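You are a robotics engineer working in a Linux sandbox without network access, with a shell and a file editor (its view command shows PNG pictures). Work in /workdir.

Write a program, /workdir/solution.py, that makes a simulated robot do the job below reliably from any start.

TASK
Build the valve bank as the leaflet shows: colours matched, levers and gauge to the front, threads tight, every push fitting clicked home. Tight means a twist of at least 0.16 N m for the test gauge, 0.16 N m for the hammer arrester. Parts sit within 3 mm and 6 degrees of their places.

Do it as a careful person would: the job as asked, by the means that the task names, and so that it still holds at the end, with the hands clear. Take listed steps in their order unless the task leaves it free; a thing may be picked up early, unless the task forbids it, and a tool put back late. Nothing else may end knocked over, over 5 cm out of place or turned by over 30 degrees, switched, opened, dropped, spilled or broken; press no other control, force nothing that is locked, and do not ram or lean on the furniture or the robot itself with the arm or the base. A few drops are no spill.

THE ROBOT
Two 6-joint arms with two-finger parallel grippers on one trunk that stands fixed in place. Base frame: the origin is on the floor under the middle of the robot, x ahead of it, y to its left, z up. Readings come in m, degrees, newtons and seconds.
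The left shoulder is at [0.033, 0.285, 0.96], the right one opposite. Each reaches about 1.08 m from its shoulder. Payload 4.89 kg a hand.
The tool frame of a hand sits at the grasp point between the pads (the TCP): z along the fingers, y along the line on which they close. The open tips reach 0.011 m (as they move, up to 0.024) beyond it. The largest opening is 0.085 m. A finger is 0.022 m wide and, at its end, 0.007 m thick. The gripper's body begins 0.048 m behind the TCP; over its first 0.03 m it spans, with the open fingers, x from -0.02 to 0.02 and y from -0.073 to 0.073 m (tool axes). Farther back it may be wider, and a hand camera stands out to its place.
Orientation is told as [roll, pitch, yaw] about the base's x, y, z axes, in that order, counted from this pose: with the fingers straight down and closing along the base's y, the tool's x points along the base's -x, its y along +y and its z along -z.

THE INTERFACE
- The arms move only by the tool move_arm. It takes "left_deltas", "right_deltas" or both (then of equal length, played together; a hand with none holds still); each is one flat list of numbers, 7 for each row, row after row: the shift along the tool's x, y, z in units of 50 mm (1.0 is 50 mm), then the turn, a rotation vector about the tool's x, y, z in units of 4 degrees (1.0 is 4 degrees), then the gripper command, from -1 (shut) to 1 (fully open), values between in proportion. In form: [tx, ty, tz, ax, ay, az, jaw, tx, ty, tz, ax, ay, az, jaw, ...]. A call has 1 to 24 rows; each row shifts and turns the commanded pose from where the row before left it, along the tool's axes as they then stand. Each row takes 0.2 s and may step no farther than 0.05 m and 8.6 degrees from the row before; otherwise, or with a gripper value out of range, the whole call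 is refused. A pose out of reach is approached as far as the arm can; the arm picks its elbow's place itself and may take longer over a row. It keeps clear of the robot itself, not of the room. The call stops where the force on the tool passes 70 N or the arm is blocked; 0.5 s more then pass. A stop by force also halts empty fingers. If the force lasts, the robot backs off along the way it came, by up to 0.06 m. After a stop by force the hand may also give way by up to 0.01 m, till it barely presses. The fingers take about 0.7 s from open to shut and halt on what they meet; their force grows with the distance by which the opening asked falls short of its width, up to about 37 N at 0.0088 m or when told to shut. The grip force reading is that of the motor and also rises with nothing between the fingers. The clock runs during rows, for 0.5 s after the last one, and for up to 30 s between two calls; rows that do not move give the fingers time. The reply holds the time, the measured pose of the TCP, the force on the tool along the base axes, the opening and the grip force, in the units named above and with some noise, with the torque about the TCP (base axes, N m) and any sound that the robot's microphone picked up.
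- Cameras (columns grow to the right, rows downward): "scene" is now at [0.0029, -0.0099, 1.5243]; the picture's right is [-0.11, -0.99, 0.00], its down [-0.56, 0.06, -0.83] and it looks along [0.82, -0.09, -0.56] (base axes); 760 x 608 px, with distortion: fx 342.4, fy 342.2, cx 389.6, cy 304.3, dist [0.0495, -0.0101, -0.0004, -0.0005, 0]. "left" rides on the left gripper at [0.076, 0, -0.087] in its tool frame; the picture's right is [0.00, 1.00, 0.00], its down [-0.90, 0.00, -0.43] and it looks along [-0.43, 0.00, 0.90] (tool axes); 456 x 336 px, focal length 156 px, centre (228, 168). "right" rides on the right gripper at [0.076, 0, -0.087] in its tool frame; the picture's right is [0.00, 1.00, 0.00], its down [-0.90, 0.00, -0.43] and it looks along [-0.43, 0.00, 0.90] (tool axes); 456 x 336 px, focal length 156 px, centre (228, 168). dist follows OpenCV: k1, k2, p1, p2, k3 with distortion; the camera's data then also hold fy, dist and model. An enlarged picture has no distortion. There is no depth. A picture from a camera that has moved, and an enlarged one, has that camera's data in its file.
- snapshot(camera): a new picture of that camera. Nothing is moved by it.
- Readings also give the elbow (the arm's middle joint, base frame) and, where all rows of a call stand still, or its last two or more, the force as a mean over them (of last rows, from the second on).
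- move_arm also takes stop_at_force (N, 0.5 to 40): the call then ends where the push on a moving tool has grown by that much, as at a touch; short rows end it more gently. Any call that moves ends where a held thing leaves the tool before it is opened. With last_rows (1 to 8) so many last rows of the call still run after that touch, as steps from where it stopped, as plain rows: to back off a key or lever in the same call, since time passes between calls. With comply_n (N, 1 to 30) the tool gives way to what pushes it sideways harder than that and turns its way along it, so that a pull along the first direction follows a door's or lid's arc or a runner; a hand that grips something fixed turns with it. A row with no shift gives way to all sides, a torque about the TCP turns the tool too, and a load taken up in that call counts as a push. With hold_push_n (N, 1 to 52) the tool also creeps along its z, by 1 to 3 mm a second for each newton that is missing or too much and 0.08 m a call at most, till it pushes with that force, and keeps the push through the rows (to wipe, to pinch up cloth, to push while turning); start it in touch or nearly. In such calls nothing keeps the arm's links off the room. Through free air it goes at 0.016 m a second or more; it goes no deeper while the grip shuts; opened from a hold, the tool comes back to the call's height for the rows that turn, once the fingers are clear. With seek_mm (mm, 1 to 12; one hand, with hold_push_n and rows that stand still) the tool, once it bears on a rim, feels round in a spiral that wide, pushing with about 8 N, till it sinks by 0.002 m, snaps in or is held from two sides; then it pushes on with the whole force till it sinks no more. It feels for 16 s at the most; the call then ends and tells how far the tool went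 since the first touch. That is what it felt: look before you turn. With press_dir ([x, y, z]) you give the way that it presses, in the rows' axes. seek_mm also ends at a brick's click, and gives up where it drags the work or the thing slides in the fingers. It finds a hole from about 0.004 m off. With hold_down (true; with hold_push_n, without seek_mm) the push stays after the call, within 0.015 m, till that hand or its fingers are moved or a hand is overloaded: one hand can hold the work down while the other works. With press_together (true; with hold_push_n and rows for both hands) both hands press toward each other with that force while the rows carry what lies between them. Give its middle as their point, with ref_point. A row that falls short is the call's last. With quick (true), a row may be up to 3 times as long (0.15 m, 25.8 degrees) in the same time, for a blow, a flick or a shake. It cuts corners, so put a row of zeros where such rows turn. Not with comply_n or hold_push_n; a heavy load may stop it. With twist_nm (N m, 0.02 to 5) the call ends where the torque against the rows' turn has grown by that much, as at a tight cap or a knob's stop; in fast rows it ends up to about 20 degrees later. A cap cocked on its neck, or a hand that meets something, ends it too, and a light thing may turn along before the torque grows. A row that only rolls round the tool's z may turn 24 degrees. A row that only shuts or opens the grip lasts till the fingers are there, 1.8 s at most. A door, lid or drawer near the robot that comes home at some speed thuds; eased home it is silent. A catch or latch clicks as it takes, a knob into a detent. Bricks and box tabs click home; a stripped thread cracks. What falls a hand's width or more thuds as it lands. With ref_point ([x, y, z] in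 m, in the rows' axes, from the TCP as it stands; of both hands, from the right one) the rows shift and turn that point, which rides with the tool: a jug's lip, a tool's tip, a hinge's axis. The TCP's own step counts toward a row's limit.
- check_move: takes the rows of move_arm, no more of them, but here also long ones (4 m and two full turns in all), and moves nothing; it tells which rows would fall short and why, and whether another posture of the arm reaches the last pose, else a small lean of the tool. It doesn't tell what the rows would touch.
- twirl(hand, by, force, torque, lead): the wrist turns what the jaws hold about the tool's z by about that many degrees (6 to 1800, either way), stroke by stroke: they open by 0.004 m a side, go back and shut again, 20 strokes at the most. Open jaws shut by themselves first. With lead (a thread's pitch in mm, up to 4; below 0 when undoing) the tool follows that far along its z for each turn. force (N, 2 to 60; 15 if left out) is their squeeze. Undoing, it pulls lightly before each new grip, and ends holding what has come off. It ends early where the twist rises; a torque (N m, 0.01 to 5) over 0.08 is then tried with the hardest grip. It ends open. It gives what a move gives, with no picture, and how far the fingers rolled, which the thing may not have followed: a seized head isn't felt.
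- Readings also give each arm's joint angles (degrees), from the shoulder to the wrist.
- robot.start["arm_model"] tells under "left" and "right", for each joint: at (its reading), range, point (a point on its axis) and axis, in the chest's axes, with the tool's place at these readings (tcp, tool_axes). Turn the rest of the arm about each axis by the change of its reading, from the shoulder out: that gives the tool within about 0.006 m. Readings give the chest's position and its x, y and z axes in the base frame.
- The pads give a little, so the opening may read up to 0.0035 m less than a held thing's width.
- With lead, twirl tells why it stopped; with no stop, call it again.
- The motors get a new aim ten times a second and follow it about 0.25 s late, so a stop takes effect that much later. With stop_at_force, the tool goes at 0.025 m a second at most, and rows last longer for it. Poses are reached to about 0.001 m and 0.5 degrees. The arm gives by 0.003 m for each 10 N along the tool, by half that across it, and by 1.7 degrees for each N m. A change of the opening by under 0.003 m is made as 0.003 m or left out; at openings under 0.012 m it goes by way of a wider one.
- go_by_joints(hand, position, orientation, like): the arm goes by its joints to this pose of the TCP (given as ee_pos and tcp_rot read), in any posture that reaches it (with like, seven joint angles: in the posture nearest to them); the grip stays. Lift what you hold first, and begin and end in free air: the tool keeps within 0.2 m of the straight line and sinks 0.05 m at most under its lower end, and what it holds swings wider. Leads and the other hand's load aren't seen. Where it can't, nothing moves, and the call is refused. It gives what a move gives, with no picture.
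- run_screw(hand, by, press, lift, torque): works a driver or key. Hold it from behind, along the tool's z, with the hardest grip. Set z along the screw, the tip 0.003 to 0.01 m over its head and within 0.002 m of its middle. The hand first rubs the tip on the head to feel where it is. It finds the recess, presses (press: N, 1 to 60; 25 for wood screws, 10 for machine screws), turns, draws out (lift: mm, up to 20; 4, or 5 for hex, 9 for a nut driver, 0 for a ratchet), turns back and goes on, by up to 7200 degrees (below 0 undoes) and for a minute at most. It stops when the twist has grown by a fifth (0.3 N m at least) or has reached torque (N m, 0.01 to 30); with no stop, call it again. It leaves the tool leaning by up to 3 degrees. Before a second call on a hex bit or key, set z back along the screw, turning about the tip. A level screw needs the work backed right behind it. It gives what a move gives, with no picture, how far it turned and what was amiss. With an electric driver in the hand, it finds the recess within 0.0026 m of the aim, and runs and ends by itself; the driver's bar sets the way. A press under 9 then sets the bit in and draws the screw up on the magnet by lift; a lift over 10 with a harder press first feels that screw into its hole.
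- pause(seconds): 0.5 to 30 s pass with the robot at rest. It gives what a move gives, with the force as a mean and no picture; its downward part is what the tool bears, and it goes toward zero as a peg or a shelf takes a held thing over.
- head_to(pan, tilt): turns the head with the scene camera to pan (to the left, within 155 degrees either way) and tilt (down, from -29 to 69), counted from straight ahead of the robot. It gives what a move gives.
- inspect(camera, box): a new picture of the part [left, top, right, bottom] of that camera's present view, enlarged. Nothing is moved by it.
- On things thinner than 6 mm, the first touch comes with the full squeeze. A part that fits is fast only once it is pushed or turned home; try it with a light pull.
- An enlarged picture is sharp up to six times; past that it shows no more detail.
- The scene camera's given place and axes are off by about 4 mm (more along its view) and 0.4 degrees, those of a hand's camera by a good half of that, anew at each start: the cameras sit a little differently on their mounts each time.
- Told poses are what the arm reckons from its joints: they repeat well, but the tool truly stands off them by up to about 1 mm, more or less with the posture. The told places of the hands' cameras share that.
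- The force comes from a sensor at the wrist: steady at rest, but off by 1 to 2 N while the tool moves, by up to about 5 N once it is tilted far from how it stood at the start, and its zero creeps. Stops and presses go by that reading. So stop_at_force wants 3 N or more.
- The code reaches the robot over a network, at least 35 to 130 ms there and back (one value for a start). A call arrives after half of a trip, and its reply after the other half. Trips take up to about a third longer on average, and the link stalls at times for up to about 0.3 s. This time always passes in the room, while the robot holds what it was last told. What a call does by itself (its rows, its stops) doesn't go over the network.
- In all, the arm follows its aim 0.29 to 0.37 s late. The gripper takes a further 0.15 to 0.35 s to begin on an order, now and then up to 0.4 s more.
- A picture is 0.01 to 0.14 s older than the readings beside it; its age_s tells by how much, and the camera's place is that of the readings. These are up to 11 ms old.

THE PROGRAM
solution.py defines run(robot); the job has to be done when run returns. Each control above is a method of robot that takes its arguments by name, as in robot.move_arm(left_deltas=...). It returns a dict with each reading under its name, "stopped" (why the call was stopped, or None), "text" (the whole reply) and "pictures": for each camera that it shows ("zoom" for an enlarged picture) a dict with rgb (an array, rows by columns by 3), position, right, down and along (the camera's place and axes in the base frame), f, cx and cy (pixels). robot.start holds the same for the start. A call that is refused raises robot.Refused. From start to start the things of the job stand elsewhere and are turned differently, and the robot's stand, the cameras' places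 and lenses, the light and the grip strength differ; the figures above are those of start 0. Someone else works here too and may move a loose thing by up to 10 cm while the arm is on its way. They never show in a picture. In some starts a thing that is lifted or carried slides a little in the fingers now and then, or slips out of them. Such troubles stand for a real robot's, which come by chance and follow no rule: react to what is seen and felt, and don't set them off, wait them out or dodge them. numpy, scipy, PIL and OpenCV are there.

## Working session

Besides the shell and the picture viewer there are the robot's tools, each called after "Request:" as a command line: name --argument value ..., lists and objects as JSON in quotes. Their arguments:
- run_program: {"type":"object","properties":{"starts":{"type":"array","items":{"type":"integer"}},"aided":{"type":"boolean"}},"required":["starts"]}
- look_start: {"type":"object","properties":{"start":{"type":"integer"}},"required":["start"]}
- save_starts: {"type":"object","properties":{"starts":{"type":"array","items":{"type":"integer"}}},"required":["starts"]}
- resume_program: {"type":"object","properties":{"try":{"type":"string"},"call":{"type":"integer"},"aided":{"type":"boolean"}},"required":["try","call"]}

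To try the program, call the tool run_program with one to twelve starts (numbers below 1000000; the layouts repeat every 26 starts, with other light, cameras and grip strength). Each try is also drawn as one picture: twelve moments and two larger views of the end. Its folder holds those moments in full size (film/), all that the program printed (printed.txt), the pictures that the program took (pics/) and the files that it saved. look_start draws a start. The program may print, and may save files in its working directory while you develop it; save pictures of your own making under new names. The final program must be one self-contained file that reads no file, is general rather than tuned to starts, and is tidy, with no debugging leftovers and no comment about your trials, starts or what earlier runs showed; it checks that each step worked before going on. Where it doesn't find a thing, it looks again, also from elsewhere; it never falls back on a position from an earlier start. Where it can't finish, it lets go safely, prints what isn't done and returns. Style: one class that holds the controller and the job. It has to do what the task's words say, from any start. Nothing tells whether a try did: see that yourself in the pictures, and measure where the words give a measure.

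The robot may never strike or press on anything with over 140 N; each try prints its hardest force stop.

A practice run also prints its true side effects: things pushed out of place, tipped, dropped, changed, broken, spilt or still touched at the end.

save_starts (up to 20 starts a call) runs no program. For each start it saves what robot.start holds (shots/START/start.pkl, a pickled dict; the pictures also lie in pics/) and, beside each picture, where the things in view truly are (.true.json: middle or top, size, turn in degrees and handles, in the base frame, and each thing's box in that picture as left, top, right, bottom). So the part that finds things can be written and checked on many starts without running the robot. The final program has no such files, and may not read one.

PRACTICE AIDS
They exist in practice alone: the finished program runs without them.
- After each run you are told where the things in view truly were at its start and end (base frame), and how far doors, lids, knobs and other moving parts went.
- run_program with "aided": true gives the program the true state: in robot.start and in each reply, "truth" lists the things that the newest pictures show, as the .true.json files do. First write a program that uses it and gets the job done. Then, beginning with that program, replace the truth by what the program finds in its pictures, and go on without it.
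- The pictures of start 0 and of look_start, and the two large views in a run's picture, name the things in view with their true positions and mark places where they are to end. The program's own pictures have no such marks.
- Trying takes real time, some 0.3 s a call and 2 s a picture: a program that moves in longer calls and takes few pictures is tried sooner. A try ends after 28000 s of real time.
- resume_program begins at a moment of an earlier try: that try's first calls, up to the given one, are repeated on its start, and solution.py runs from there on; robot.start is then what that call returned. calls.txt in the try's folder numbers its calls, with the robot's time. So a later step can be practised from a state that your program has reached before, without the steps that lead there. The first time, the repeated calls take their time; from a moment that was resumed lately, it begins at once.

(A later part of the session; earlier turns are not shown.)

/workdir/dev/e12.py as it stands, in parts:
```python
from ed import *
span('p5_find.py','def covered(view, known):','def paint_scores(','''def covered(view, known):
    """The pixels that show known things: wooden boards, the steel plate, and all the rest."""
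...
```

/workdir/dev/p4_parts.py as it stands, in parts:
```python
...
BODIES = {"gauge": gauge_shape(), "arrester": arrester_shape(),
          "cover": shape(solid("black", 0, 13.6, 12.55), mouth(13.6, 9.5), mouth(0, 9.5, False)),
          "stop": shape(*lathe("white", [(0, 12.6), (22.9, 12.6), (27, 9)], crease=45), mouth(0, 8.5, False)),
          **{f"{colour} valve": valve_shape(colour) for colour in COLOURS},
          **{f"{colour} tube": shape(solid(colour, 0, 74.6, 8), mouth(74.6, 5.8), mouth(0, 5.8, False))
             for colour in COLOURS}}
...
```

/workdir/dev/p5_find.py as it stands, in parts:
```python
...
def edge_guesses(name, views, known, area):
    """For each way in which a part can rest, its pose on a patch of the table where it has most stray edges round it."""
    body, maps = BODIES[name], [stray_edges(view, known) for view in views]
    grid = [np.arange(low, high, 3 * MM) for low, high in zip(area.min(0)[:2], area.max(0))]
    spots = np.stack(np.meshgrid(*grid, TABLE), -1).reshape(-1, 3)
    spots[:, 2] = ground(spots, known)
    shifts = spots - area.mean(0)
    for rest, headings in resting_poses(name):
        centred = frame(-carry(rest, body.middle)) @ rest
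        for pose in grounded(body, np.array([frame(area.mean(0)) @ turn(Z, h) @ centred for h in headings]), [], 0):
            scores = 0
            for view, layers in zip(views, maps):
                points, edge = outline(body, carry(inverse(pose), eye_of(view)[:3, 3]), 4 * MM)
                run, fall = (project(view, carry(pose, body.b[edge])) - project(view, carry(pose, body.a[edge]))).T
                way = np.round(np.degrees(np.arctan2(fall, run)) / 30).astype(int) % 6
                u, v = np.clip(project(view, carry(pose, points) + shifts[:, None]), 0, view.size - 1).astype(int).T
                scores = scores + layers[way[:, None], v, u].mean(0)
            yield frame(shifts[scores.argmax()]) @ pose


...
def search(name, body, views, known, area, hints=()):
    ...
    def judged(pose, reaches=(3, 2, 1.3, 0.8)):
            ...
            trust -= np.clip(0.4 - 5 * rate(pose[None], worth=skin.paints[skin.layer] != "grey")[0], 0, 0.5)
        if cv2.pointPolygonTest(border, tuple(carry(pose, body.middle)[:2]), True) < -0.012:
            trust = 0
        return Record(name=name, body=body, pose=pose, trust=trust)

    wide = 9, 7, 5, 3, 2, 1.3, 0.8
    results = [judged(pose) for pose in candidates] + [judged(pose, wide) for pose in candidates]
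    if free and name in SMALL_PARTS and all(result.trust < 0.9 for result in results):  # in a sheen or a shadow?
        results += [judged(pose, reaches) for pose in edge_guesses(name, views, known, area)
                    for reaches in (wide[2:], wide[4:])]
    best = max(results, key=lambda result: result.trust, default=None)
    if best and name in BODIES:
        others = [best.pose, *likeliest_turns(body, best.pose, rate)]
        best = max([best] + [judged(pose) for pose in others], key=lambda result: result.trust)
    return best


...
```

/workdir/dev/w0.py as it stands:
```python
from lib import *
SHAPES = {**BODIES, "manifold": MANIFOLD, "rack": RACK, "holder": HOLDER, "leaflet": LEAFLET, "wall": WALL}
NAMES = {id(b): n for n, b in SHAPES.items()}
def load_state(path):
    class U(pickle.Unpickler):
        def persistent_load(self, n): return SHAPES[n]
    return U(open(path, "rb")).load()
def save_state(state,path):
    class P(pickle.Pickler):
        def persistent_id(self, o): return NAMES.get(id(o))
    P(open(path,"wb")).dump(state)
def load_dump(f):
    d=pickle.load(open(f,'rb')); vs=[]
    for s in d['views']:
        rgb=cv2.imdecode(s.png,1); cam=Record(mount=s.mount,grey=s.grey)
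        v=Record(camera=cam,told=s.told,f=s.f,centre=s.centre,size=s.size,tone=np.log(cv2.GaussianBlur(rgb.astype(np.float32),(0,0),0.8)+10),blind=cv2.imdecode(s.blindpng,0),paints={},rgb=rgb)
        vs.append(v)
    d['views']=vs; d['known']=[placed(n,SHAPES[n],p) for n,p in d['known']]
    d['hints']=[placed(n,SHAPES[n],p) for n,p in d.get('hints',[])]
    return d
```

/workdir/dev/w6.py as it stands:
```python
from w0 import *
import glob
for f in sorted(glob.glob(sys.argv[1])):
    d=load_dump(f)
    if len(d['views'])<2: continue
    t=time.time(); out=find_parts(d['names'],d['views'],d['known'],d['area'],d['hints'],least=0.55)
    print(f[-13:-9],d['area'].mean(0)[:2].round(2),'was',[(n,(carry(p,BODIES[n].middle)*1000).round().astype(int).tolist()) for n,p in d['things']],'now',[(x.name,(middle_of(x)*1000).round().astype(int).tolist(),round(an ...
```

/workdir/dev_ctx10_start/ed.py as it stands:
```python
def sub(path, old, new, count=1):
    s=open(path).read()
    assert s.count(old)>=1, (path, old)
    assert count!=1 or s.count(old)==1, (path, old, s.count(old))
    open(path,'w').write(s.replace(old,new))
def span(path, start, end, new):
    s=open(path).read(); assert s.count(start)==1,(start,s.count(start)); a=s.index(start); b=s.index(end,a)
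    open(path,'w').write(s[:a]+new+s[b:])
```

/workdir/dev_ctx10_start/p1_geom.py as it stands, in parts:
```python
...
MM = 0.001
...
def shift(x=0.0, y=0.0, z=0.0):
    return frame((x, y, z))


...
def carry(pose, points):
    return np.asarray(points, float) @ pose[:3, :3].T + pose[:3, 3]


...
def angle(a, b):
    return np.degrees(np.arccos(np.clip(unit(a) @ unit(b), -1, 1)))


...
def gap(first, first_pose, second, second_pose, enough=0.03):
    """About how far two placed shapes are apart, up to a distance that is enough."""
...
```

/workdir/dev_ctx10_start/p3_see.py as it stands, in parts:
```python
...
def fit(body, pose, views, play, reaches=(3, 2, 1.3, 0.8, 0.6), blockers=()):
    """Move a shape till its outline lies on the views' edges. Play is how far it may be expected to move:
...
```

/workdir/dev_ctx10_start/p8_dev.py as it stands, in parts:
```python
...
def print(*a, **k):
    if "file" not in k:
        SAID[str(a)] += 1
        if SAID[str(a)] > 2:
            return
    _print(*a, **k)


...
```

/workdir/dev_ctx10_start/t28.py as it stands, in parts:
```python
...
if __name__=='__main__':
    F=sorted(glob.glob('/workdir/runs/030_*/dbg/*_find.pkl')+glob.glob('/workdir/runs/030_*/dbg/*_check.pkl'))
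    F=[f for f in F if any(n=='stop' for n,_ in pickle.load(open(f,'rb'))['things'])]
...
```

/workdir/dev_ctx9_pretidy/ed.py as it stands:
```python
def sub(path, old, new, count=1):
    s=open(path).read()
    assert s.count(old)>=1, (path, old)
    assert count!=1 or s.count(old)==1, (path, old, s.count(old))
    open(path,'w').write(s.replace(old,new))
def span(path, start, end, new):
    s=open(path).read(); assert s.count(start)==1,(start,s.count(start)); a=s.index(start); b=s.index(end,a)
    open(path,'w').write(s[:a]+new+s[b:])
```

```bash
cd /workdir/dev && cat > w8.py <<'E'
from w0 import *
D='/workdir/runs/042_start184/dbg/'
true=load_dump(D+'0872_find.pkl')['things'][0][1]; b=BODIES['stop']
for n in ('0702','0726','0722'):
    d=load_dump(D+n+'_find.pkl'); near=[t for t in d['known'] if gap(t.body,t.pose,b,true,0.08)<0.08]
    print(n,'true',[round(float(fit(b,true,d['views'],[5,5,5,10,10,10],r,near)[1]),2) for r in ((5,3,2,1.3,0.8),(3,2,1.3,0.8),(2,1.3,0.8))], true[:3,2])
    gs=sorted(edge_guesses('stop',d['views'],d['known'],d['area']),key=lambda p:angle(p[:3,2],true[:3,2]))[:3]
    for g in gs:
        print('  ',(carry(g,b.middle)-carry(true,b.middle))*1000,round(angle(g[:3,2],true[:3,2])),[(round(float(c),2),((carry(p,b.middle)-carry(true,b.middle))*1000).round(1).tolist()) for p,c in (fit(b,g,d['views'],[5,5,5,10,10,10],r,near) for r in ((5,3,2,1.3,0.8),(3,2,1.3,0.8),(2,1.3,0.8)))])
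E
./py w8.py
```

```text
0702 true [0.88, 0.89, 0.89] [-0.2842  0.9588  0.0042]
   [ 4.7209  1.9855 -0.1068] 2 [(0.51, [3.2, 0.9, -1.1]), (0.44, [4.6, 1.5, 0.2]), (0.43, [5.0, 1.5, -0.4])]
   [ 4.7209  1.9855 -0.1068] 13 [(0.37, [4.4, 0.5, -2.5]), (0.41, [4.5, 1.8, -0.5]), (0.39, [4.5, 1.9, -0.2])]
   [ 4.7209 -1.0145 -0.1068] 17 [(0.3, [3.0, -1.2, -0.8]), (0.24, [4.0, -1.1, 0.8]), (0.25, [4.5, -1.1, 0.3])]
0726 true [0.89, 0.89, 0.89] [-0.2842  0.9588  0.0042]
   [ 4.7209  1.9855 -0.1068] 2 [(0.49, [3.4, 1.1, -1.3]), (0.37, [4.7, 1.3, -1.1]), (0.37, [5.0, 1.4, -1.0])]
   [ 4.7209  1.9855 -0.1068] 13 [(0.4, [3.6, 1.1, -0.3]), (0.35, [4.0, 1.8, 0.6]), (0.32, [4.5, 1.7, -0.6])]
   [ 4.7209 -1.0145 -0.1068] 17 [(0.29, [3.4, -1.1, -0.7]), (0.29, [4.0, -1.1, 0.0]), (0.27, [4.6, -1.0, 0.7])]
0722 true [0.71, 0.71, 0.71] [-0.2842  0.9588  0.0042]
   [ 4.0198  1.2621 -0.0905] 2 [(0.44, [1.7, 0.4, -0.6]), (0.34, [3.2, 0.9, -0.4]), (0.3, [4.2, 1.2, -0.2])]
   [ 4.0198  1.2621 -0.0905] 13 [(0.33, [2.8, 0.5, -1.7]), (0.31, [4.5, 1.4, -1.3]), (0.3, [4.3, 1.4, -0.8])]
   [ 4.0198 -1.7379 -0.0905] 17 [(0.27, [2.5, -1.2, -1.2]), (0.25, [3.8, -1.6, -1.5]), (0.25, [4.0, -1.7, -0.7])]
```

```bash
cd /workdir/dev && cat > e13.py <<'E'
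from ed import *
sub('p5_find.py','''        results += [judged(pose, reaches) for pose in edge_guesses(name, views, known, area)
                    for reaches in (wide[2:], wide[4:])]
''','''        results += [judged(pose) for pose in edge_guesses(name, views, known, area)]
        results += [judged(shift(x * MM, y * MM) @ result.pose) for result in sorted(results, key=lambda r: -r.trust)[:2]
                    for x, y in itertools.product((-4, 0, 4), repeat=2)]
''')
sub('p5_find.py','np.arange(low, high, 3 * MM)','np.arange(low, high, 2 * MM)')
E
./py e13.py; ./py w6.py '/workdir/runs/042_start184/dbg/*_find.pkl' | grep -v "now \[\]"; ./py w8.py
```

```text
0702 [0.88 0.09] was [] now [('stop', [848, 84, 757], 87, 0.62)] 4
0722 [0.84 0.08] was [] now [('stop', [847, 87, 756], 90, 0.81)] 3
0726 [0.88 0.09] was [] now [('stop', [847, 87, 756], 89, 0.95)] 4
0838 [0.85 0.09] was [] now [('stop', [847, 87, 756], 90, 0.9)] 3
0842 [0.88 0.09] was [] now [('stop', [847, 86, 757], 94, 0.82)] 5
0867 [0.85 0.09] was [('stop', [847, 87, 756])] now [('stop', [847, 87, 756], 90, 0.91)] 3
0872 [0.85 0.09] was [('stop', [847, 87, 756])] now [('stop', [847, 87, 756], 90, 0.89)] 3
0893 [0.91 0.16] was [('stop', [906, 162, 754])] now [('stop', [906, 162, 754], 180, 0.84)] 3
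0897 [0.91 0.16] was [('stop', [905, 162, 754])] now [('stop', [905, 162, 754], 180, 0.8)] 3
0702 true [0.88, 0.89, 0.89] [-0.2842  0.9588  0.0042]
   [ 5.7209 -0.0145 -0.1068] 2 [(0.4, [4.3, -0.3, 0.6]), (0.35, [5.6, 0.3, 0.7]), (0.37, [5.7, 0.6, 0.9])]
   [ 3.7209 -0.0145 -0.1068] 13 [(0.44, [3.1, -0.8, -1.7]), (0.37, [3.4, -0.4, -2.6]), (0.3, [3.6, -0.2, -1.4])]
   [ 5.7209 -0.0145 -0.1068] 17 [(0.25, [4.4, -0.5, 0.1]), (0.24, [5.0, 0.1, 1.2]), (0.21, [5.9, 0.2, 1.2])]
0726 true [0.89, 0.89, 0.89] [-0.2842  0.9588  0.0042]
   [ 5.7209  1.9855 -0.1068] 2 [(0.41, [5.5, 1.5, -0.2]), (0.41, [5.6, 1.7, 0.5]), (0.4, [5.7, 1.7, 0.5])]
   [ 3.7209 -0.0145 -0.1068] 13 [(0.37, [3.0, -0.3, -0.1]), (0.37, [3.7, -0.2, -1.6]), (0.36, [3.8, -0.2, -1.6])]
   [ 5.7209 -0.0145 -0.1068] 17 [(0.3, [3.9, -0.4, -0.4]), (0.27, [5.2, -0.2, 0.6]), (0.24, [5.6, -0.2, 0.2])]
0722 true [0.71, 0.71, 0.71] [-0.2842  0.9588  0.0042]
   [ 0.0198  0.2621 -0.0905] 2 [(0.71, [0.2, 0.0, -0.3]), (0.71, [0.2, 0.0, -0.3]), (0.71, [0.2, 0.0, -0.3])]
   [ 2.0198  0.2621 -0.0905] 13 [(0.55, [0.4, -0.0, -0.5]), (0.36, [1.5, -0.1, -0.6]), (0.34, [1.8, 0.0, -0.7])]
   [ 4.0198 -1.7379 -0.0905] 17 [(0.27, [2.5, -1.2, -1.2]), (0.25, [3.8, -1.6, -1.5]), (0.25, [4.0, -1.7, -0.7])]
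```

```bash
cd /workdir; cp solution.py dev/solution_devdrop.py; cp dev/solution_040.py solution.py; ls dev; wc -l dev/p*.py dev/solution_040.py; cat dev/build.sh; cat dev/xdrop.txt
```

```text
base0.py
build.sh
crude.py
e1.py
e10.py
e11.py
e12.py
e13.py
ed.py
ends.py
lg.sh
lib.py
mont.py
p1_geom.py
p2_arm.py
p3_see.py
p4_parts.py
p5_find.py
p6_plan.py
p7_robot.py
p8_dev.py
py
raw.py
shapefit.py
sheet.py
show.py
solution_040.py
solution_devdrop.py
st1.py
t1.py
t10.py
t11.py
t11b.py
t12.py
t13.py
t14.py
t15.py
t16.py
t17.py
t18.py
t19.py
t2.py
t20.py
t21.py
t22.py
t23.py
t24.py
t25.py
t25b.py
t26.py
t27.py
t28.py
t29.py
t2b.py
t3.py
t4.py
t5.py
t6.py
t7.py
t8.py
t9.py
u1.py
u10.py
u11.py
u12.py
u2.py
u3.py
u4.py
u5.py
u6.py
u7.py
u8.py
u9.py
v1.py
v2.py
v3.py
v4.py
w0.py
w1.py
w2.py
w3.py
w4.py
w5.py
w6.py
w7.py
w8.py
x1.txt
x2.txt
x3.txt
x4.txt
x5.txt
x6.txt
xdrop.txt
xp.py
   208 dev/p1_geom.py
   107 dev/p2_arm.py
   192 dev/p3_see.py
    98 dev/p4_parts.py
   377 dev/p5_find.py
   390 dev/p6_plan.py
   659 dev/p7_robot.py
   336 dev/p8_dev.py
  1964 dev/solution_040.py
  4331 total
#!/bin/bash
# usage: build.sh [final] ["extra python line" ...]
cd /workdir/dev
if [ "$1" = final ]; then cat p1_geom.py p2_arm.py p3_see.py p4_parts.py p5_find.py p6_plan.py p7_robot.py > ../solution.py
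else cat p1_geom.py p2_arm.py p3_see.py p4_parts.py p5_find.py p6_plan.py p7_robot.py p8_dev.py > ../solution.py; for l in "$@"; do echo "$l" >> ../solution.py; done; fi
python3 -m py_compile ../solution.py && wc -l ../solution.py
def EXPERIMENT(B):
    B.aim = {h: B.pose(h) for h in HANDS}
    rng = np.random.default_rng(SEED)
    seat = next(s for s in sum(B.steps, []) if s.state != "done")
    for trial in range(TRIALS + 1):
        n0, notes, B.vain_searches = B.robot.n, [], 0
        for _ in range(8):
            hand = next((h for h in HANDS if B.held[h]), None)
            if hand and not hasattr(B.attempt, "leeway"):
                break
            try:
                B.attempt = None
                B.put_aside(hand) if hand else B.fetch(seat)
                notes.append("pinch" if hasattr(B.attempt, "leeway") else "pick" if any(B.held.values()) else "aside")
                B.attempt = None
            except Trouble as t:
                notes.append(str(t))
        else:
            _print("FAILED", n0, notes)
            return
        _print(trial, n0, FIRST[:1], notes)
        if trial == TRIALS:
            break
        part = B.held[hand]
        x, y, high = rng.uniform(*XS), rng.uniform(-0.13, 0.13), rng.random() < HIGH
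        AX = np.array([turn(heading(w), l) @ turn(Z, r) @ frame(axes=DOWN) for l in (0, 10, 20) for w in (range(0, 360, 45) if l else [0]) for r in range(0, 360, 15)])
        mid = carry(inverse(part.grasp.pose), part.body.middle)
        for z in np.arange(0.2 if high else 0.03, 0.3, 0.015):
            tools = frame(carry(B.site, (x, y, z))) @ AX @ frame(-mid)
            opts = [Record(hand=hand, grasp=part.grasp, tool=t, cost=c, back=-t[:3, 2]) for t, c in zip(tools, strain(hand, tools, tools @ shift(z=-0.05))) if c < np.inf]
            opts = [o for o in opts if room(hand, o.tool, part.grasp.width + 0.007, B.standing(), part).min() > 0.004]
            st = easiest(opts, B.standing())
            if st:
                break
        log("DROP", x, y, z)
        B.park(other(hand))
        B.travel(hand, st.tool @ shift(z=-STANDOFF))
        B.glide(hand, st.tool)
        B.last_seen[part.name] = middle_of(B.in_hand(hand)[0])
        B.let_go(hand, st.opening, STANDOFF * st.back)
        FIRST.clear()
        _print(f"drop at {x:.3f} {y:.3f} {z:.3f}", end=" -> ")
    for count, step in enumerate(B.steps):
        B.complete(step, sum(B.steps[:count], []))
        if seat.state == "done":
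            break
    B.withdraw()


FIRST = []


@hook("locate")
def _(f, self, name):
    p = f(self, name)
    FIRST.append(f"{(carry(inverse(self.site), middle_of(p)) * 1000).round().astype(int).tolist()} z{p.pose[:3, 2].round(1).tolist()}")
    return p
```

```bash
cd /workdir/dev; cat p7*.py
```

```text
# ---------------------------------------------------------------- the robot and its job

PARTS = [seat.name for step in leaflet_steps(np.eye(4)) for seat in step]
CAMERA_PLAY = {"scene": [4, 4, 6, 0.4, 0.4, 0.4], **dict.fromkeys(HANDS, [2.5, 2.5, 3, 0.25, 0.25, 0.25])}
GIVE = 0.5 * MM  # how far the arm yields to a newton along the tool


class Trouble(Exception):
    """A step did not turn out as it should."""


class Slip(Trouble):
    """A part has slipped out of the fingers."""


class Defeat(Exception):
    """The job can't be finished."""


class ValveBank:
    """Drives the robot and builds the valve bank."""

    def __init__(self, robot):
        self.robot, self.readings, self.snapped = robot, robot.start, False
        self.opening, self.held = dict.fromkeys(HANDS, FULL_OPENING), dict.fromkeys(HANDS)
        self.aim, self.rests = {hand: self.pose(hand) for hand in HANDS}, dict.fromkeys(HANDS, 1)
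        self.cameras = {name: Record(mount=np.eye(4), grey=None, play=CAMERA_PLAY[name], wide=picture)
                        for name, picture in robot.start["pictures"].items()}
        for hand in HANDS:
            self.cameras[hand].place = inverse(self.pose(hand)) @ told_pose(self.cameras[hand].wide)
        self.site, self.steps, self.vain_searches, self.attempt = None, [], 0, None
        self.fixtures, self.loose, self.last_seen, self.shifted = [], [], {}, set()

    # -------- readings

    def pose(self, hand):
        axes = Rotation.from_euler("xyz", self.readings[f"{hand}_tcp_rot"], degrees=True).as_matrix()
        return frame(self.readings[f"{hand}_ee_pos"], axes @ DOWN)

    def force(self, hand):
        return np.array(self.readings.get(f"{hand}_mean force", self.readings[f"{hand}_force"]))

    def twist(self, hand):
        return self.readings[f"{hand}_moment"][2]

    def width(self, hand):
        return self.readings[f"{hand}_gripper_width"]

    # -------- what is where

    def built(self):
        return [seat for step in self.steps for seat in step if seat.state != "empty"]

    def in_hand(self, hand):
        part = self.held[hand]
        return [placed(part.name, part.body, self.pose(hand) @ inverse(part.grasp.pose))] if part else []

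    def standing(self, but=None):
        """Everything that stands on the table."""
        return [thing for thing in self.fixtures + self.built() + self.loose if thing is not but]

    def obstacles(self, hand, but=None):
        """Everything that a hand has to keep clear of."""
        partner = other(hand)
        arm = placed(partner, gripper(round(self.width(partner) / MM)), self.pose(partner))
        return self.standing(but) + [arm] + self.in_hand(partner)

    def missing(self):
        """The names of the parts whose whereabouts are unknown."""
        known = Counter(part.name for part in self.built() + self.loose + list(filter(None, self.held.values())))
        return list((Counter(PARTS) - known).elements())

    # -------- moving

    def call(self, control, **arguments):
        """Use a control of the robot, keep its readings and listen to the fittings."""
        try:
            self.readings = getattr(self.robot, control)(**arguments)
        except self.robot.Refused as refusal:
            raise Trouble(f"{control} was refused: {refusal}") from refusal
        heard = str(self.readings.get("heard"))
        self.snapped |= "snap" in heard or "click" in heard
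        if "pop" in heard:
            self.doubt_fittings()

    def doubt_fittings(self):
        """A push fitting has come undone, so each stack has to be pressed home again from its top."""
        for stack in zip(*self.steps[2:]):
            for top in [seat for seat in stack if seat.clicks and seat.state != "empty"][-1:]:
                top.state, top.fast = "set", False

    def play(self, paths, **options):
        """Move each hand through its list of poses. Gives the reason if the move was stopped."""
        count, stopped = max(map(len, paths.values())), None
        for first in range(0, count, 24):
            rows, ends = {}, {}
            for hand, path in paths.items():
                poses = [self.aim[hand]] + (path + path[-1:] * (count - len(path)))[first:first + 24]
                jaw, ends[hand] = 2 * min(1, self.opening[hand] / FULL_OPENING) - 1, poses[-1]
                rows[f"{hand}_deltas"] = np.ravel([[*(inverse(a) @ b)[:3, 3] / 0.05, *rotation_between(a, b) / 4, jaw]
                                                   for a, b in zip(poses, poses[1:])]).tolist()
            self.call("move_arm", **rows, **options)
            self.aim.update(ends)
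            stopped = self.readings["stopped"]
            for hand in paths if stopped or "hold_push_n" in options else ():
                self.aim[hand], self.rests[hand] = self.pose(hand), 0
            if "left the tool" in str(stopped):
                self.call("pause", seconds=1.5)
            self.mind_grips()
            if stopped:
                break
        return stopped

    def mind_grips(self):
        """Notice if fingers that should hold a part have shut on nothing."""
        for hand, part in self.held.items():
            if part and self.width(hand) < 5 * MM:
                self.last_seen[part.name] = middle_of(self.in_hand(hand)[0])
                self.held[hand] = None
                raise Slip(f"the {part.name} slipped out of the fingers")

    def reckon(self, hand):
        """A hand in free air comes to rest round about its aim, so each rest tells more of where that aim is."""
        self.rests[hand] = 1 if differ(self.aim[hand], self.pose(hand), 2.5 * MM, 1.5) else self.rests[hand] + 1
        self.aim[hand] = blend(self.aim[hand], self.pose(hand), max(0.3, 1 / self.rests[hand]))

    def glide(self, hand, goal, pace=0.02, **options):
        """Move a hand in a straight line. Gives the reason if the move was stopped."""
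        return self.play({hand: line(self.aim[hand], goal, pace)}, **options)

    def settle(self, hand, goal, reach=0.02):
        """Bring a hand to a near pose, exactly so for the point that lies reach beyond its TCP."""
        for _ in range(3):
            if self.play({hand: line(self.aim[hand], goal, 0.015) + [goal]}):
                raise Trouble(f"the {hand} hand was stopped near its goal")
            self.reckon(hand)
            if not differ(self.pose(hand) @ shift(z=reach), goal @ shift(z=reach), 0.9 * MM, 0.9):
                return

    def travel(self, hand, goal, opening=FULL_OPENING):
        """Move a hand to a far pose, round whatever is in the way. Empty fingers take this opening."""
        part = self.held[hand]
        if not part:
            self.opening[hand] = opening
        span = self.width(hand) if part else opening
        path = way_to(hand, self.aim[hand], goal, span, self.obstacles(hand), part)
        if path is None:
            raise Trouble(f"the {hand} hand has no clear way")
        if self.play({hand: path}):
            raise Trouble(f"the {hand} hand was stopped on its way")
        self.reckon(hand)

    def park(self, *hands):
        """Take hands out of the way of each other and of the head's view."""
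        for hand in hands:
            goal = frame((0.45, 0.41 * SIDE[hand], 1.3), DOWN)
            if np.linalg.norm(self.pose(hand)[:3, 3] - goal[:3, 3]) > 0.03:
                self.travel(hand, goal)

    def set_fingers(self, hand, opening):
        self.opening[hand] = opening
        self.play({hand: [self.aim[hand]]})

    def let_go(self, hand, opening, back):
        """Open the fingers and draw the hand back."""
        self.held[hand] = None
        self.set_fingers(hand, opening)
        if self.glide(hand, frame(back) @ self.aim[hand]):
            raise Trouble(f"the {hand} hand was stopped as it drew back")
        self.reckon(hand)

    # -------- looking

    def enlargement(self, name, spot, radius):
        """A picture of one camera that shows this far to either side of a spot."""
        wide = self.cameras[name].wide
        eye = self.pose(name) @ self.cameras[name].place if name in HANDS else told_pose(wide)
        x, y, z = carry(inverse(eye), spot)
        size = np.array(wide["rgb"].shape[1::-1])
        half = size / 2 * np.clip(2 * wide["f"] * radius / z / size[0], 1 / 6, 1)
        middle = np.clip([wide["cx"] + wide["f"] * x / z, wide["cy"] + wide["f"] * y / z], half, size - half)
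        box = np.round([*middle - half, *middle + half]).astype(int).tolist()
        return self.robot.inspect(camera=name, box=box)["pictures"]["zoom"]

    def glance(self, name, spot, radius):
        """A view round a spot, blind where the robot itself shows."""
        view = make_view(self.enlargement(name, spot, radius), self.cameras[name])
        for hand in HANDS:
            shade(view.blind, view, gripper(round(self.width(hand) / MM)).solids, self.pose(hand), 3)
        return view

    def overview(self, pan=0, tilt=42):
        """The head's view of the whole table, with both hands parked."""
        self.park(*HANDS)
        self.call("head_to", pan=pan, tilt=tilt)
        self.cameras["scene"].wide = self.robot.snapshot(camera="scene")["pictures"]["scene"]
        tiles = [self.enlargement("scene", (0.815, y, 0.76), 0.29) for y in (0.44, 0.09, -0.24, -0.56)]
        return make_view(joined(tiles), self.cameras["scene"])

    def worktop(self, spot=None, radius=9):
        """The corners of the patch of the table round a spot on which things may be."""
        middle = np.zeros(3) if spot is None else carry(inverse(self.site), spot)
        corners = [middle + radius * heading(a) for a in range(0, 360, 45)]
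        return carry(self.site, np.clip(corners, (-0.19, -0.59, 0), (0.42, 0.59, 0)))

    def find_manifold(self):
        """Find the manifold and, by it, how each camera sits on its mount. Gives the head's view."""
        ahead = np.array([(x, y, TABLE) for x in (0.6, 1.1) for y in (-0.6, 0.6)])
        for pan, tilt, height in ((0, 42, 0.16), (8, 38, 0.18), (-8, 46, 0.2)):
            overview = self.overview(pan, tilt)
            rough = search("manifold", MANIFOLD, [overview], [], ahead)
            if rough and rough.trust > 0.5 and self.calibrate_cameras(overview, rough.pose, height):
                return overview
        raise Trouble("the manifold was not found")

    def calibrate_cameras(self, overview, rough, height):
        """Measure the manifold and the cameras' mounts from a height over it. Tells whether all views agree."""
        views = []
        for roll, higher in ((-110, 0.03), (0, 0), (110, 0.03)):
            goals = {h: rolled(h, carry(rough, (-0.01, 0.15 * SIDE[h], height + higher)), -Z, roll) for h in HANDS}
            if self.play({h: route(h, self.aim[h], goals[h]) + [goals[h]] * 2 for h in HANDS}):
                raise Trouble("the hands were stopped over the manifold")
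            views += [self.glance(h, carry(rough, (-0.01, 0.12 * SIDE[h], 0.03)), 0.18) for h in HANDS]
        pose = blend(*(calibrate_roughly(MANIFOLD, rough, views[first::2]) for first in (0, 1)), 0.5)
        pose, _ = calibrate(MANIFOLD, pose, views, (6, 5, 4, 3, 2, 1.5))
        overview.camera.mount = inverse(overview.told) @ pose @ inverse(rough) @ eye_of(overview)
        views.append(overview)
        self.site, confirmed = calibrate(MANIFOLD, pose, views, (3, 2, 2, 1.5, 1, 0.8))
        bare = carry(self.site, [(x, y, 0) for x in (-0.16, -0.13, -0.1, -0.08, 0.09, 0.11)
                                 for y in np.arange(-0.45, 0.2, 0.01)])
        for camera in self.cameras.values():
            camera.grey = np.median(np.vstack([tones_at(v, bare) for v in views if v.camera is camera]), axis=0)
        overview.paints = {}
        return min(confirmed[:-1]) > 0.45

    def survey(self, view):
        """Note the boards and the leaflet, and add the missing parts that the head's view shows. Gives those parts."""
        before = {thing.name: thing for thing in self.fixtures}
        self.fixtures = [placed("manifold", MANIFOLD, self.site), placed("wall", WALL, self.site)]
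        for name, body in (("rack", RACK), ("holder", HOLDER), ("leaflet", LEAFLET)):
            seen = find_fixture(name, body, view, self.fixtures + self.built(), self.worktop())
            self.fixtures += filter(None, [seen or before.get(name)])
        found = find_parts(self.missing(), [view], self.standing(), self.worktop())
        self.loose += found
        return found

    def look_round(self, spot, radius):
        """Two views of a spot from either side, by the nearest hand that gets there, or None."""
        for hand in sorted(HANDS, key=lambda h: np.linalg.norm(shoulder(h) - spot)):
            poses, views = lookouts(hand, self.cameras[hand].place, spot, self.standing()), []
            if len(poses) == 2:
                with contextlib.suppress(Trouble):
                    self.park(other(hand))
                    for pose in poses[::1 if posture(hand, self.pose(hand)).roll < 0 else -1]:
                        self.travel(hand, pose)
                        views.append(self.glance(hand, spot, radius))
                    return views
        return None

    def examine(self, spot, radius=0.07):
        """Look closely at a patch of the table and take stock of the parts on it."""
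        views = self.look_round(spot, radius + 0.025)
        if views is None:
            return

        def apart(part):
            return np.linalg.norm((middle_of(part) - spot)[:2])

        expected = [part for part in self.loose if apart(part) < radius]
        self.loose = [part for part in self.loose if apart(part) >= radius]
        found = find_parts(self.missing(), views, self.standing(), self.worktop(spot, radius), expected, least=0.75)
        self.loose += found
        for part in expected:
            self.last_seen[part.name] = middle_of(part)
            free = all(gap(part.body, part.pose, t.body, t.pose) > -2 * MM for t in found)
            if apart(part) > radius / 2 and free and part.name in self.missing():
                self.loose.append(part)

    def find_missing(self, *names):
        """Search for those of some parts that are missing: with the head, and then patch by patch with the hands."""
        def wanted():
            return [name for name in self.missing() if name in names]

        for part in self.survey(self.overview()) if wanted() else ():
            self.examine(middle_of(part))
        spots = list(carry(self.site, [(x, y, 0.02) for x in (-0.1, 0.06, 0.22) for y in np.linspace(-0.5, 0.5, 7)]))
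        rack = next((middle_of(t) for t in self.fixtures if t.name == "rack"), self.site[:3, 3])
        while spots and wanted():
            likely = self.last_seen.get(wanted()[0], rack)
            spots.sort(key=lambda spot: np.linalg.norm(spot - likely))
            self.examine(spots.pop(0), 0.115)

    def locate(self, name):
        """A loose part of this name, freshly seen from close by. Parts of the same name take turns."""
< truncated lines 297-369 >
...self.loose = [thing for thing in self.loose if thing is not part]
        if self.glide(hand, shift(z=STANDOFF) @ self.aim[hand], 0.01):
            raise Trouble(f"the {part.name} did not come up freely")

    def hand_over(self, link):
        """Pass the held part to the hand and grasp of a link."""
        taker, giver, place = link.hand, link.before.hand, link.meeting.place
        part, self.attempt = self.held[giver], link.grasp
        self.park(taker)
        self.travel(giver, place.tool)
        self.travel(taker, place.taker @ shift(z=-STANDOFF), link.grasp.width + 0.014)
        if self.look_at_held(giver, [self.glance(hand, middle_of(self.in_hand(giver)[0]), 0.06) for hand in HANDS]):
            self.take(taker, part, link.grasp, self.in_hand(giver)[0].pose @ link.meeting.twin @ link.grasp.pose)
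            self.let_go(giver, part.grasp.width + 0.014, -0.06 * self.pose(giver)[:3, 2])

    def put_aside(self, hand):
        """Lay the held part down on a free spot in front of the manifold."""
        part = self.held[hand]
        options = set_downs(hand, part, self.site, self.standing())
        stance = easiest(options, self.standing())
        if stance is None:
            stance = Record(tool=rolled(hand, carry(self.site, (-0.12, 0, 0.07)), -Z, 0), opening=FULL_OPENING, back=Z)
        self.park(other(hand))
        self.travel(hand, shift(z=HOVER) @ stance.tool)
        self.glide(hand, shift(z=-0.05) @ stance.tool, stop_at_force=4)
        self.loose += self.in_hand(hand)
        self.let_go(hand, stance.opening, STANDOFF * stance.back)

    def move_aside(self, part, ways=picks_of):
        """Take a part from where it is to a free spot, if it can be picked up. Tells whether it could."""
        stance = easiest(ways(part), self.standing(part))
        if stance:
            self.pick(stance, part)
            self.put_aside(stance.hand)
        return stance is not None

    def clear_spot(self, spot):
        """Look at a spot and move aside the part that is there. Tells whether one was moved."""
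        self.examine(spot)
        return any(self.move_aside(part) for part in self.loose if np.linalg.norm(middle_of(part) - spot) < 0.02)

    def fetch(self, seat):
        """Pick a part up for a seat, or else make that possible by moving it or what is in the way."""
        part = self.locate(seat.name)
        links = links_of(plan_chain(picks_of(part), seat, self.site[:3, 3], self.standing(part)))
        roundabout = len(links) > 1 and part.pose[2, 2] > 0.9 and seat.joint == "push" and id(seat) not in self.shifted
        if links and not roundabout:
            return self.pick(links[0].pick, part)
        self.shifted.add(id(seat))
        if not self.move_aside(part):
            spots = hindrances(part, self.fixtures + self.built(), self.loose)
            if not (any(map(self.clear_spot, spots)) if spots else self.move_aside(part, pinches_of)):
                raise Trouble(f"the {seat.name} can't be picked up")

    # -------- fitting

    def offer(self, stance, seat):
        """Bring the held part over its seat and line it up by sight. Gives the tool's pose with the
        part home, or None if the part has slid so far in the fingers that this stance won't do."""
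        hand, part = stance.hand, self.held[stance.hand]
        part.grasp.pose = stance.twin @ part.grasp.pose
        self.park(other(hand))
        self.travel(hand, shift(z=seat.travel + HOVER) @ stance.tool)
        views, offset = self.look_at_bank(hand, carry(seat.pose, (seat.travel + HOVER + 0.01) * Z))
        if not self.look_at_held(hand, views, offset):
            return None
        aside = min(seat.misses // 2, 1.3) * MM * heading(137 * seat.misses)  # after misses it feels round about
        home = inverse(offset) @ frame(aside) @ seat.pose @ part.grasp.pose
        self.settle(hand, shift(z=seat.travel + 2.5 * MM) @ home, -part.grasp.pose[2, 3] / home[2, 2])
        return home

    def mount(self, stance, seat):
        """Put the held part into its seat."""
        hand, seat.fast = stance.hand, False
        try:
            home = self.offer(stance, seat)
            if home is None:
                return
            rest, self.snapped = self.force(hand), False
            self.glide(hand, shift(z=-2 * MM) @ home, 0.004, stop_at_force=4)
        except Slip:
            if np.hypot(*(self.last_seen[seat.name] - seat.pose[:3, 3])[:2]) < 0.02:
                seat.state = "set"  # it may have dropped into its seat
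            raise
        if self.pose(hand)[2, 3] - home[2, 3] > seat.travel - 3 * MM and self.comes_free(hand, rest):
            seat.misses += 1
            self.glide(hand, shift(z=seat.travel + HOVER) @ home)
            raise Trouble(f"the {seat.name} landed on the rim of its seat")
        seat.state = "set"
        try:
            if seat.joint == "screw":
                self.screw_in(hand, seat, home)
            else:
                self.push_in(hand, home, rest, 45 if seat.clicks else 8)
                seat.fast = self.snapped or not seat.clicks
        finally:
            self.let_go(hand, stance.opening, (seat.travel + HOVER) * Z)

    def comes_free(self, hand, rest):
        """Try with a light pull whether the held part only rests on its seat, rather than binding in it."""
        for _ in range(5):
            self.play({hand: [shift(z=0.6 * MM) @ self.aim[hand]]})
            if (self.force(hand) - rest)[2] < -2.5:
                return False
        return True

    def push_in(self, hand, home, rest, limit):
        """Push down in small steps, yielding sideways, till something snaps, the fingers slide or the force
        is at its limit. Gives the force that was reached."""
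        for _ in range(24):
            load, left = self.force(hand) - rest, self.pose(hand)[2, 3] - home[2, 3]
            if self.snapped and left < 2 * MM or left < -3 * MM or load[2] > limit:
                break
            self.play({hand: [frame([*load[:2] * GIVE / 4, -2.4 * MM]) @ self.aim[hand]]})
        self.glide(hand, shift(z=max(0, load[2] - 2) * GIVE) @ self.aim[hand])
        return load[2]

    def screw_in(self, hand, seat, home):
        """Turn a part in by half turns till the twist rises, then in small steps till it is tight."""
        start = aimed([*seat.pose[:2, 3], home[2, 3] + 2 * MM], -Z, home[:3, 0])
        rest, turned, tightening = self.twist(hand), 0, 0
        for _ in range(70):
            if turned > (188 if tightening else 90):
                part, self.held[hand] = self.held[hand], None
                self.set_fingers(hand, 2 * part.body.half[1] + 0.022)
                self.play({hand: [self.aim[hand] @ turn(Z, -a) for a in np.linspace(20, 180, 9)]})
                turned = turned - 180 if tightening else 0
                self.settle(hand, wound(seat, start, turned))
                self.set_fingers(hand, 0)
                self.held[hand] = part
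            if tightening:
                before = self.twist(hand) - rest
                self.play({hand: [wound(seat, self.aim[hand], 2 if before < 0.25 else 1)]})
                tightening += 1
                if self.twist(hand) - rest > (before + 0.14 if 0.14 < before < 0.46 else 0.6) or tightening > 40:
                    break
            else:
                stroke = [wound(seat, self.aim[hand], a) for a in np.linspace(0, 180, 23)[1:]]
                tightening = int(bool(self.play({hand: stroke}, hold_push_n=4, twist_nm=0.12)))
            turned = (rotation_between(start, self.pose(hand))[2] + 45) % 360 - 45
        seat.fast = self.twist(hand) - rest > 0.2

    def press(self, seat):
        """Push a part home from above with the fingertips."""
        top, opening = seat.body.corners[:, 2].max(), 0.012 if kind_of(seat.name) == "valve" else 0
        grasps = [Record(pose=grasp_at(top, azimuth, tilt, tip_reach(opening)), width=opening)
                  for azimuth in range(0, 360, 30) for tilt in spread(0, 8, 16)]
        options = [s for hand in HANDS for grasp in grasps for s in stances(hand, grasp, seat, "push")]
        for stance in options:
            stance.cost += angle(stance.tool[:3, 2], -Z) / 4
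        stance = easiest(options, self.standing(seat))
        if stance is None:
            raise Trouble(f"no hand can press on the {seat.name}")
        hand = stance.hand
        self.park(other(hand))
        self.travel(hand, shift(z=seat.travel + 0.01) @ stance.tool, opening)
        self.settle(hand, shift(z=seat.travel) @ stance.tool)
        rest, self.snapped = self.force(hand), False
        self.glide(hand, shift(z=-4 * MM) @ stance.tool, 0.004, stop_at_force=4)
        seat.fast = self.push_in(hand, stance.tool, rest, 55) > 55 or self.snapped
        self.let_go(hand, opening, STANDOFF * Z)
        self.set_fingers(hand, FULL_OPENING)

    def set_right(self, seat, pose):
        """Take hold again of a part that sits in this pose,
        to screw it tight or to bring it upright and its front to the front."""
        seen, purpose = Record(**{**vars(seat), "pose": pose}), "screw" if seat.joint == "screw" else "pick"
        grasps = grasps_of(kind_of(seat.name))
        options = [s for hand in HANDS for grasp in grasps for s in stances(hand, grasp, seen, purpose)]
        for stance in options:
            stance.cost += stance.grasp.cost
        stance = easiest(options, self.standing(seat))
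        seat.corrections += 1
        if stance is None:
            raise Trouble(f"no hand can take hold of the {seat.name}")
        hand = stance.hand
        self.park(other(hand))
        self.travel(hand, stance.tool @ shift(z=-STANDOFF), stance.opening)
        told = inverse(self.look_at_bank(hand, middle_of(seat), seat)[1])
        self.take(hand, seat, stance.grasp, told @ stance.tool)
        try:
            if seat.joint == "screw":
                self.screw_in(hand, seat, told @ stance.tool)
            else:
                self.glide(hand, told @ shift(z=pose[2, 3] - seat.pose[2, 3]) @ seat.pose @ inverse(pose) @ stance.tool)
        finally:
            self.let_go(hand, stance.opening, -STANDOFF * self.pose(hand)[:3, 2])

    def check(self, seat):
        """See whether a part sits home in its seat, from more sides if in doubt, and set it right if it doesn't."""
        hand = min(HANDS, key=lambda h: np.linalg.norm(self.pose(h)[:3, 3] - seat.pose[:3, 3]))
        views = self.look_at_bank(hand, middle_of(seat), seat)[0]
        pose = seated_pose(seat, views, self.standing(seat))
        if pose is None or is_proud(seat, pose) or is_askew(seat, pose):
            for view in self.look_round(middle_of(seat), 0.08) or ():
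                self.line_up(view, [seat])
                views.append(view)
            pose = seated_pose(seat, views, self.standing(seat))
        if pose is None:
            seat.state, self.last_seen[seat.name] = "empty", middle_of(seat)
            raise Trouble(f"the {seat.name} is not on its seat")
        if seat.clicks and (not seat.fast or is_proud(seat, pose)):
            self.press(seat)
        elif not seat.fast or seat.clicks and is_askew(seat, pose) and seat.corrections < 3:
            self.set_right(seat, pose)
        elif differ(seat.pose, pose, 2.8 * MM, 5.5):
            raise Trouble(f"the {seat.name} sits askew")
        else:
            seat.state = "done"

    # -------- the job

    def prepare(self):
        """Find all parts, and bring forward the small ones that would be
        hard to get at once the bank stands before them."""
        bank = self.fixtures + [seat for step in self.steps[:-1] for seat in step]
        for _ in range(4):
            try:
                self.withdraw()
                self.find_missing(*PARTS)
                spots = [middle_of(part) for part in self.loose if part.name in SMALL_PARTS
                         and getattr(easiest(picks_of(part), bank), "cost", np.inf) > 2.5]
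                if not spots:
                    return
                for spot in spots:
                    self.clear_spot(spot)
            except Trouble as trouble:
                print(f"Trying again, as {trouble}.")

    def advance(self, seat):
        """Do the next thing that brings a seat nearer to being filled."""
        hand = next((h for h in HANDS if self.held[h]), None)
        if hand is None:
            return self.check(seat) if seat.state == "set" else self.fetch(seat)
        holding = Record(hand=hand, grasp=self.held[hand].grasp, cost=0)
        wanted = self.held[hand].name == seat.name and seat.state == "empty"
        links = links_of(plan_chain([holding], seat, self.site[:3, 3], self.standing())) if wanted else []
        if not links:
            self.put_aside(hand)
        elif len(links) > 1:
            self.hand_over(links[1])
        else:
            self.mount(links[0].stance, seat)

    def complete(self, step, earlier):
        """Fill the seats of a step, beginning with parts that stand upright. A seat that gives trouble
        waits its turn, and an earlier seat that has come undone goes first."""
        upright = {part.name for part in self.loose if part.pose[2, 2] > 0.9}
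        queue = sorted(step, key=lambda seat: seat.name not in upright)
        for _ in range(30 + 10 * len(step)):
            seat = next((seat for seat in earlier + queue if seat.state != "done"), None)
            if seat is None:
                return
            try:
                self.attempt = None
                self.advance(seat)
            except Trouble as trouble:
                print(f"Trying again, as {trouble}.")
                seat.failed_grasps += filter(None, [self.attempt])
                if seat.state == "empty" and not any(self.held.values()):
                    queue.sort(key=lambda waiting: waiting is seat)
        raise Trouble(f"the {seat.name} could not be fitted")

    def build(self):
        """Do the whole job, and tell what is not done."""
        try:
            overview = self.find_manifold()
            self.steps = leaflet_steps(self.site)
            self.survey(overview)
            self.prepare()
            for count, step in enumerate(self.steps):
                self.complete(step, sum(self.steps[:count], []))
        except (Trouble, Defeat) as trouble:
            print(f"Giving up, as {trouble}.")
        self.withdraw()
        undone = [seat.name for step in self.steps for seat in step if seat.state != "done"] if self.steps else PARTS
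        print(f"Not done: {', '.join(undone)}." if undone else "The valve bank is built.")

    def withdraw(self):
        """Lay down whatever is still held and take the hands away."""
        for hand in HANDS:
            try:
                if self.held[hand]:
                    self.put_aside(hand)
                self.park(hand)
            except Trouble as trouble:
                print(f"The {hand} hand could not withdraw, as {trouble}.")


def run(robot):
    ValveBank(robot).build()
```

```bash
cd /workdir/dev; sed -n 294,372p p7_robot.py
```

```text
    def locate(self, name):
        """A loose part of this name, freshly seen from close by. Parts of the same name take turns."""
        for _ in range(4):
            self.find_missing(name)
            known = next((part for part in self.loose if part.name == name), None)
            if known is None:
                self.vain_searches += 1
                break
            self.loose.sort(key=lambda part: part is known)
            self.examine(middle_of(known))
            for part in self.loose:
                if part.name == name and np.linalg.norm(middle_of(part) - middle_of(known)) < 0.035:
                    return part
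        raise (Defeat if self.vain_searches > 2 else Trouble)(f"the {name} was not found")

    def look_at_held(self, hand, views, offset=np.eye(4)):
        """Measure how a part sits in the fingers. Tells whether it has stayed about where it was in them."""
        part, tool = self.held[hand], offset @ self.pose(hand)
        before, pads, fits = part.grasp.pose, tip_reach(self.width(hand)) - 0.01, []
        for x, z, pitch in itertools.product((0, -4, 4, -8, 8), (0, -4, 4, 8), (0, -10, 10)):
            guess = tool @ shift(x * MM, 0, pads + z * MM) @ turn(Y, pitch) @ shift(z=-pads) @ inverse(before)
            pose, confirmed = fit(part.body, guess, views, [2, 2, 2, 3, 3, 3], (3, 2, 1.3, 0.8))
            fits.append((confirmed - 0.05 * any((x, z, pitch)), pose))
        pose, confirmed = refit(part.name, max(fits, key=lambda f: f[0])[1], views, [1, 1, 1, 1.5, 1.5, 1.5])
        if confirmed < 0.3:
            self.put_aside(hand)
            raise Trouble(f"the {part.name} could not be made out in the hand")
        part.grasp.pose = inverse(unspun(part.name, pose, tool @ inverse(before))) @ tool
        return not differ(before, part.grasp.pose, 3 * MM, 4)

    def line_up(self, view, unsure):
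        """Make a view agree with the bank on where it is, leaving out some unsure parts.
        Gives the shift that this took."""
        sure = [seat for seat in self.built() if all(seat is not part for part in unsure)]
        return register(view, self.fixtures[:1] + sure, unsure)

    def look_at_bank(self, hand, spot, but=None):
        """Views of a spot on the bank by a hand and by the head, both lined up with the bank.
        Also gives the shift from where the hand is told to be to where it stands against the bank."""
        views = [self.glance(hand, spot, 0.08), self.glance("scene", spot, 0.1)]
        shifts = [self.line_up(view, self.in_hand(hand) + [but] * bool(but)) for view in views]
        return views, shifts[0]

    # -------- taking, passing on and laying down

    def take(self, hand, part, grasp, goal):
        """Go in from the standoff and shut the fingers on a part."""
        self.settle(hand, goal @ shift(z=-STANDOFF + 0.01))
        self.glide(hand, goal, stop_at_force=5)
        if (inverse(goal) @ self.pose(hand))[2, 3] < -2 * MM:
            self.glide(hand, goal @ shift(z=-STANDOFF))
            raise Trouble(f"the fingers met something at the {part.name}")
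        opening = self.opening[hand]
        self.set_fingers(hand, 0)
        if not -getattr(grasp, "leeway", 4 * MM) <= self.width(hand) - grasp.width <= 4 * MM:
            self.let_go(hand, opening, -STANDOFF * goal[:3, 2])
            raise Trouble(f"the fingers did not shut properly on the {part.name}")
        self.held[hand] = Record(name=part.name, body=part.body,
                                 grasp=Record(pose=grasp.pose, width=grasp.width, cost=0))

    def pick(self, stance, part):
        """Go to a loose part, look once more that it is there, grasp it and lift it."""
        hand, self.attempt = stance.hand, stance.grasp
        self.park(other(hand))
        self.travel(hand, stance.tool @ shift(z=-STANDOFF), stance.opening)
        view = self.glance(hand, middle_of(part), 0.06)
        part.pose, confirmed = fit(part.body, part.pose, [view], [2, 2, 0.4, 0.5, 0.5, 2], blockers=self.standing(part))
        try:
            if confirmed < 0.4 and edge_terms(part.body, part.pose, view, MM, self.standing(part)):
                raise Trouble(f"the {part.name} is no longer where it was")
            self.take(hand, part, stance.grasp, part.pose @ stance.twin @ stance.grasp.pose)
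        except Trouble:
            self.examine(middle_of(part))
            raise
        self.loose = [thing for thing in self.loose if thing is not part]
        if self.glide(hand, shift(z=STANDOFF) @ self.aim[hand], 0.01):
            raise Trouble(f"the {part.name} did not come up freely")
```

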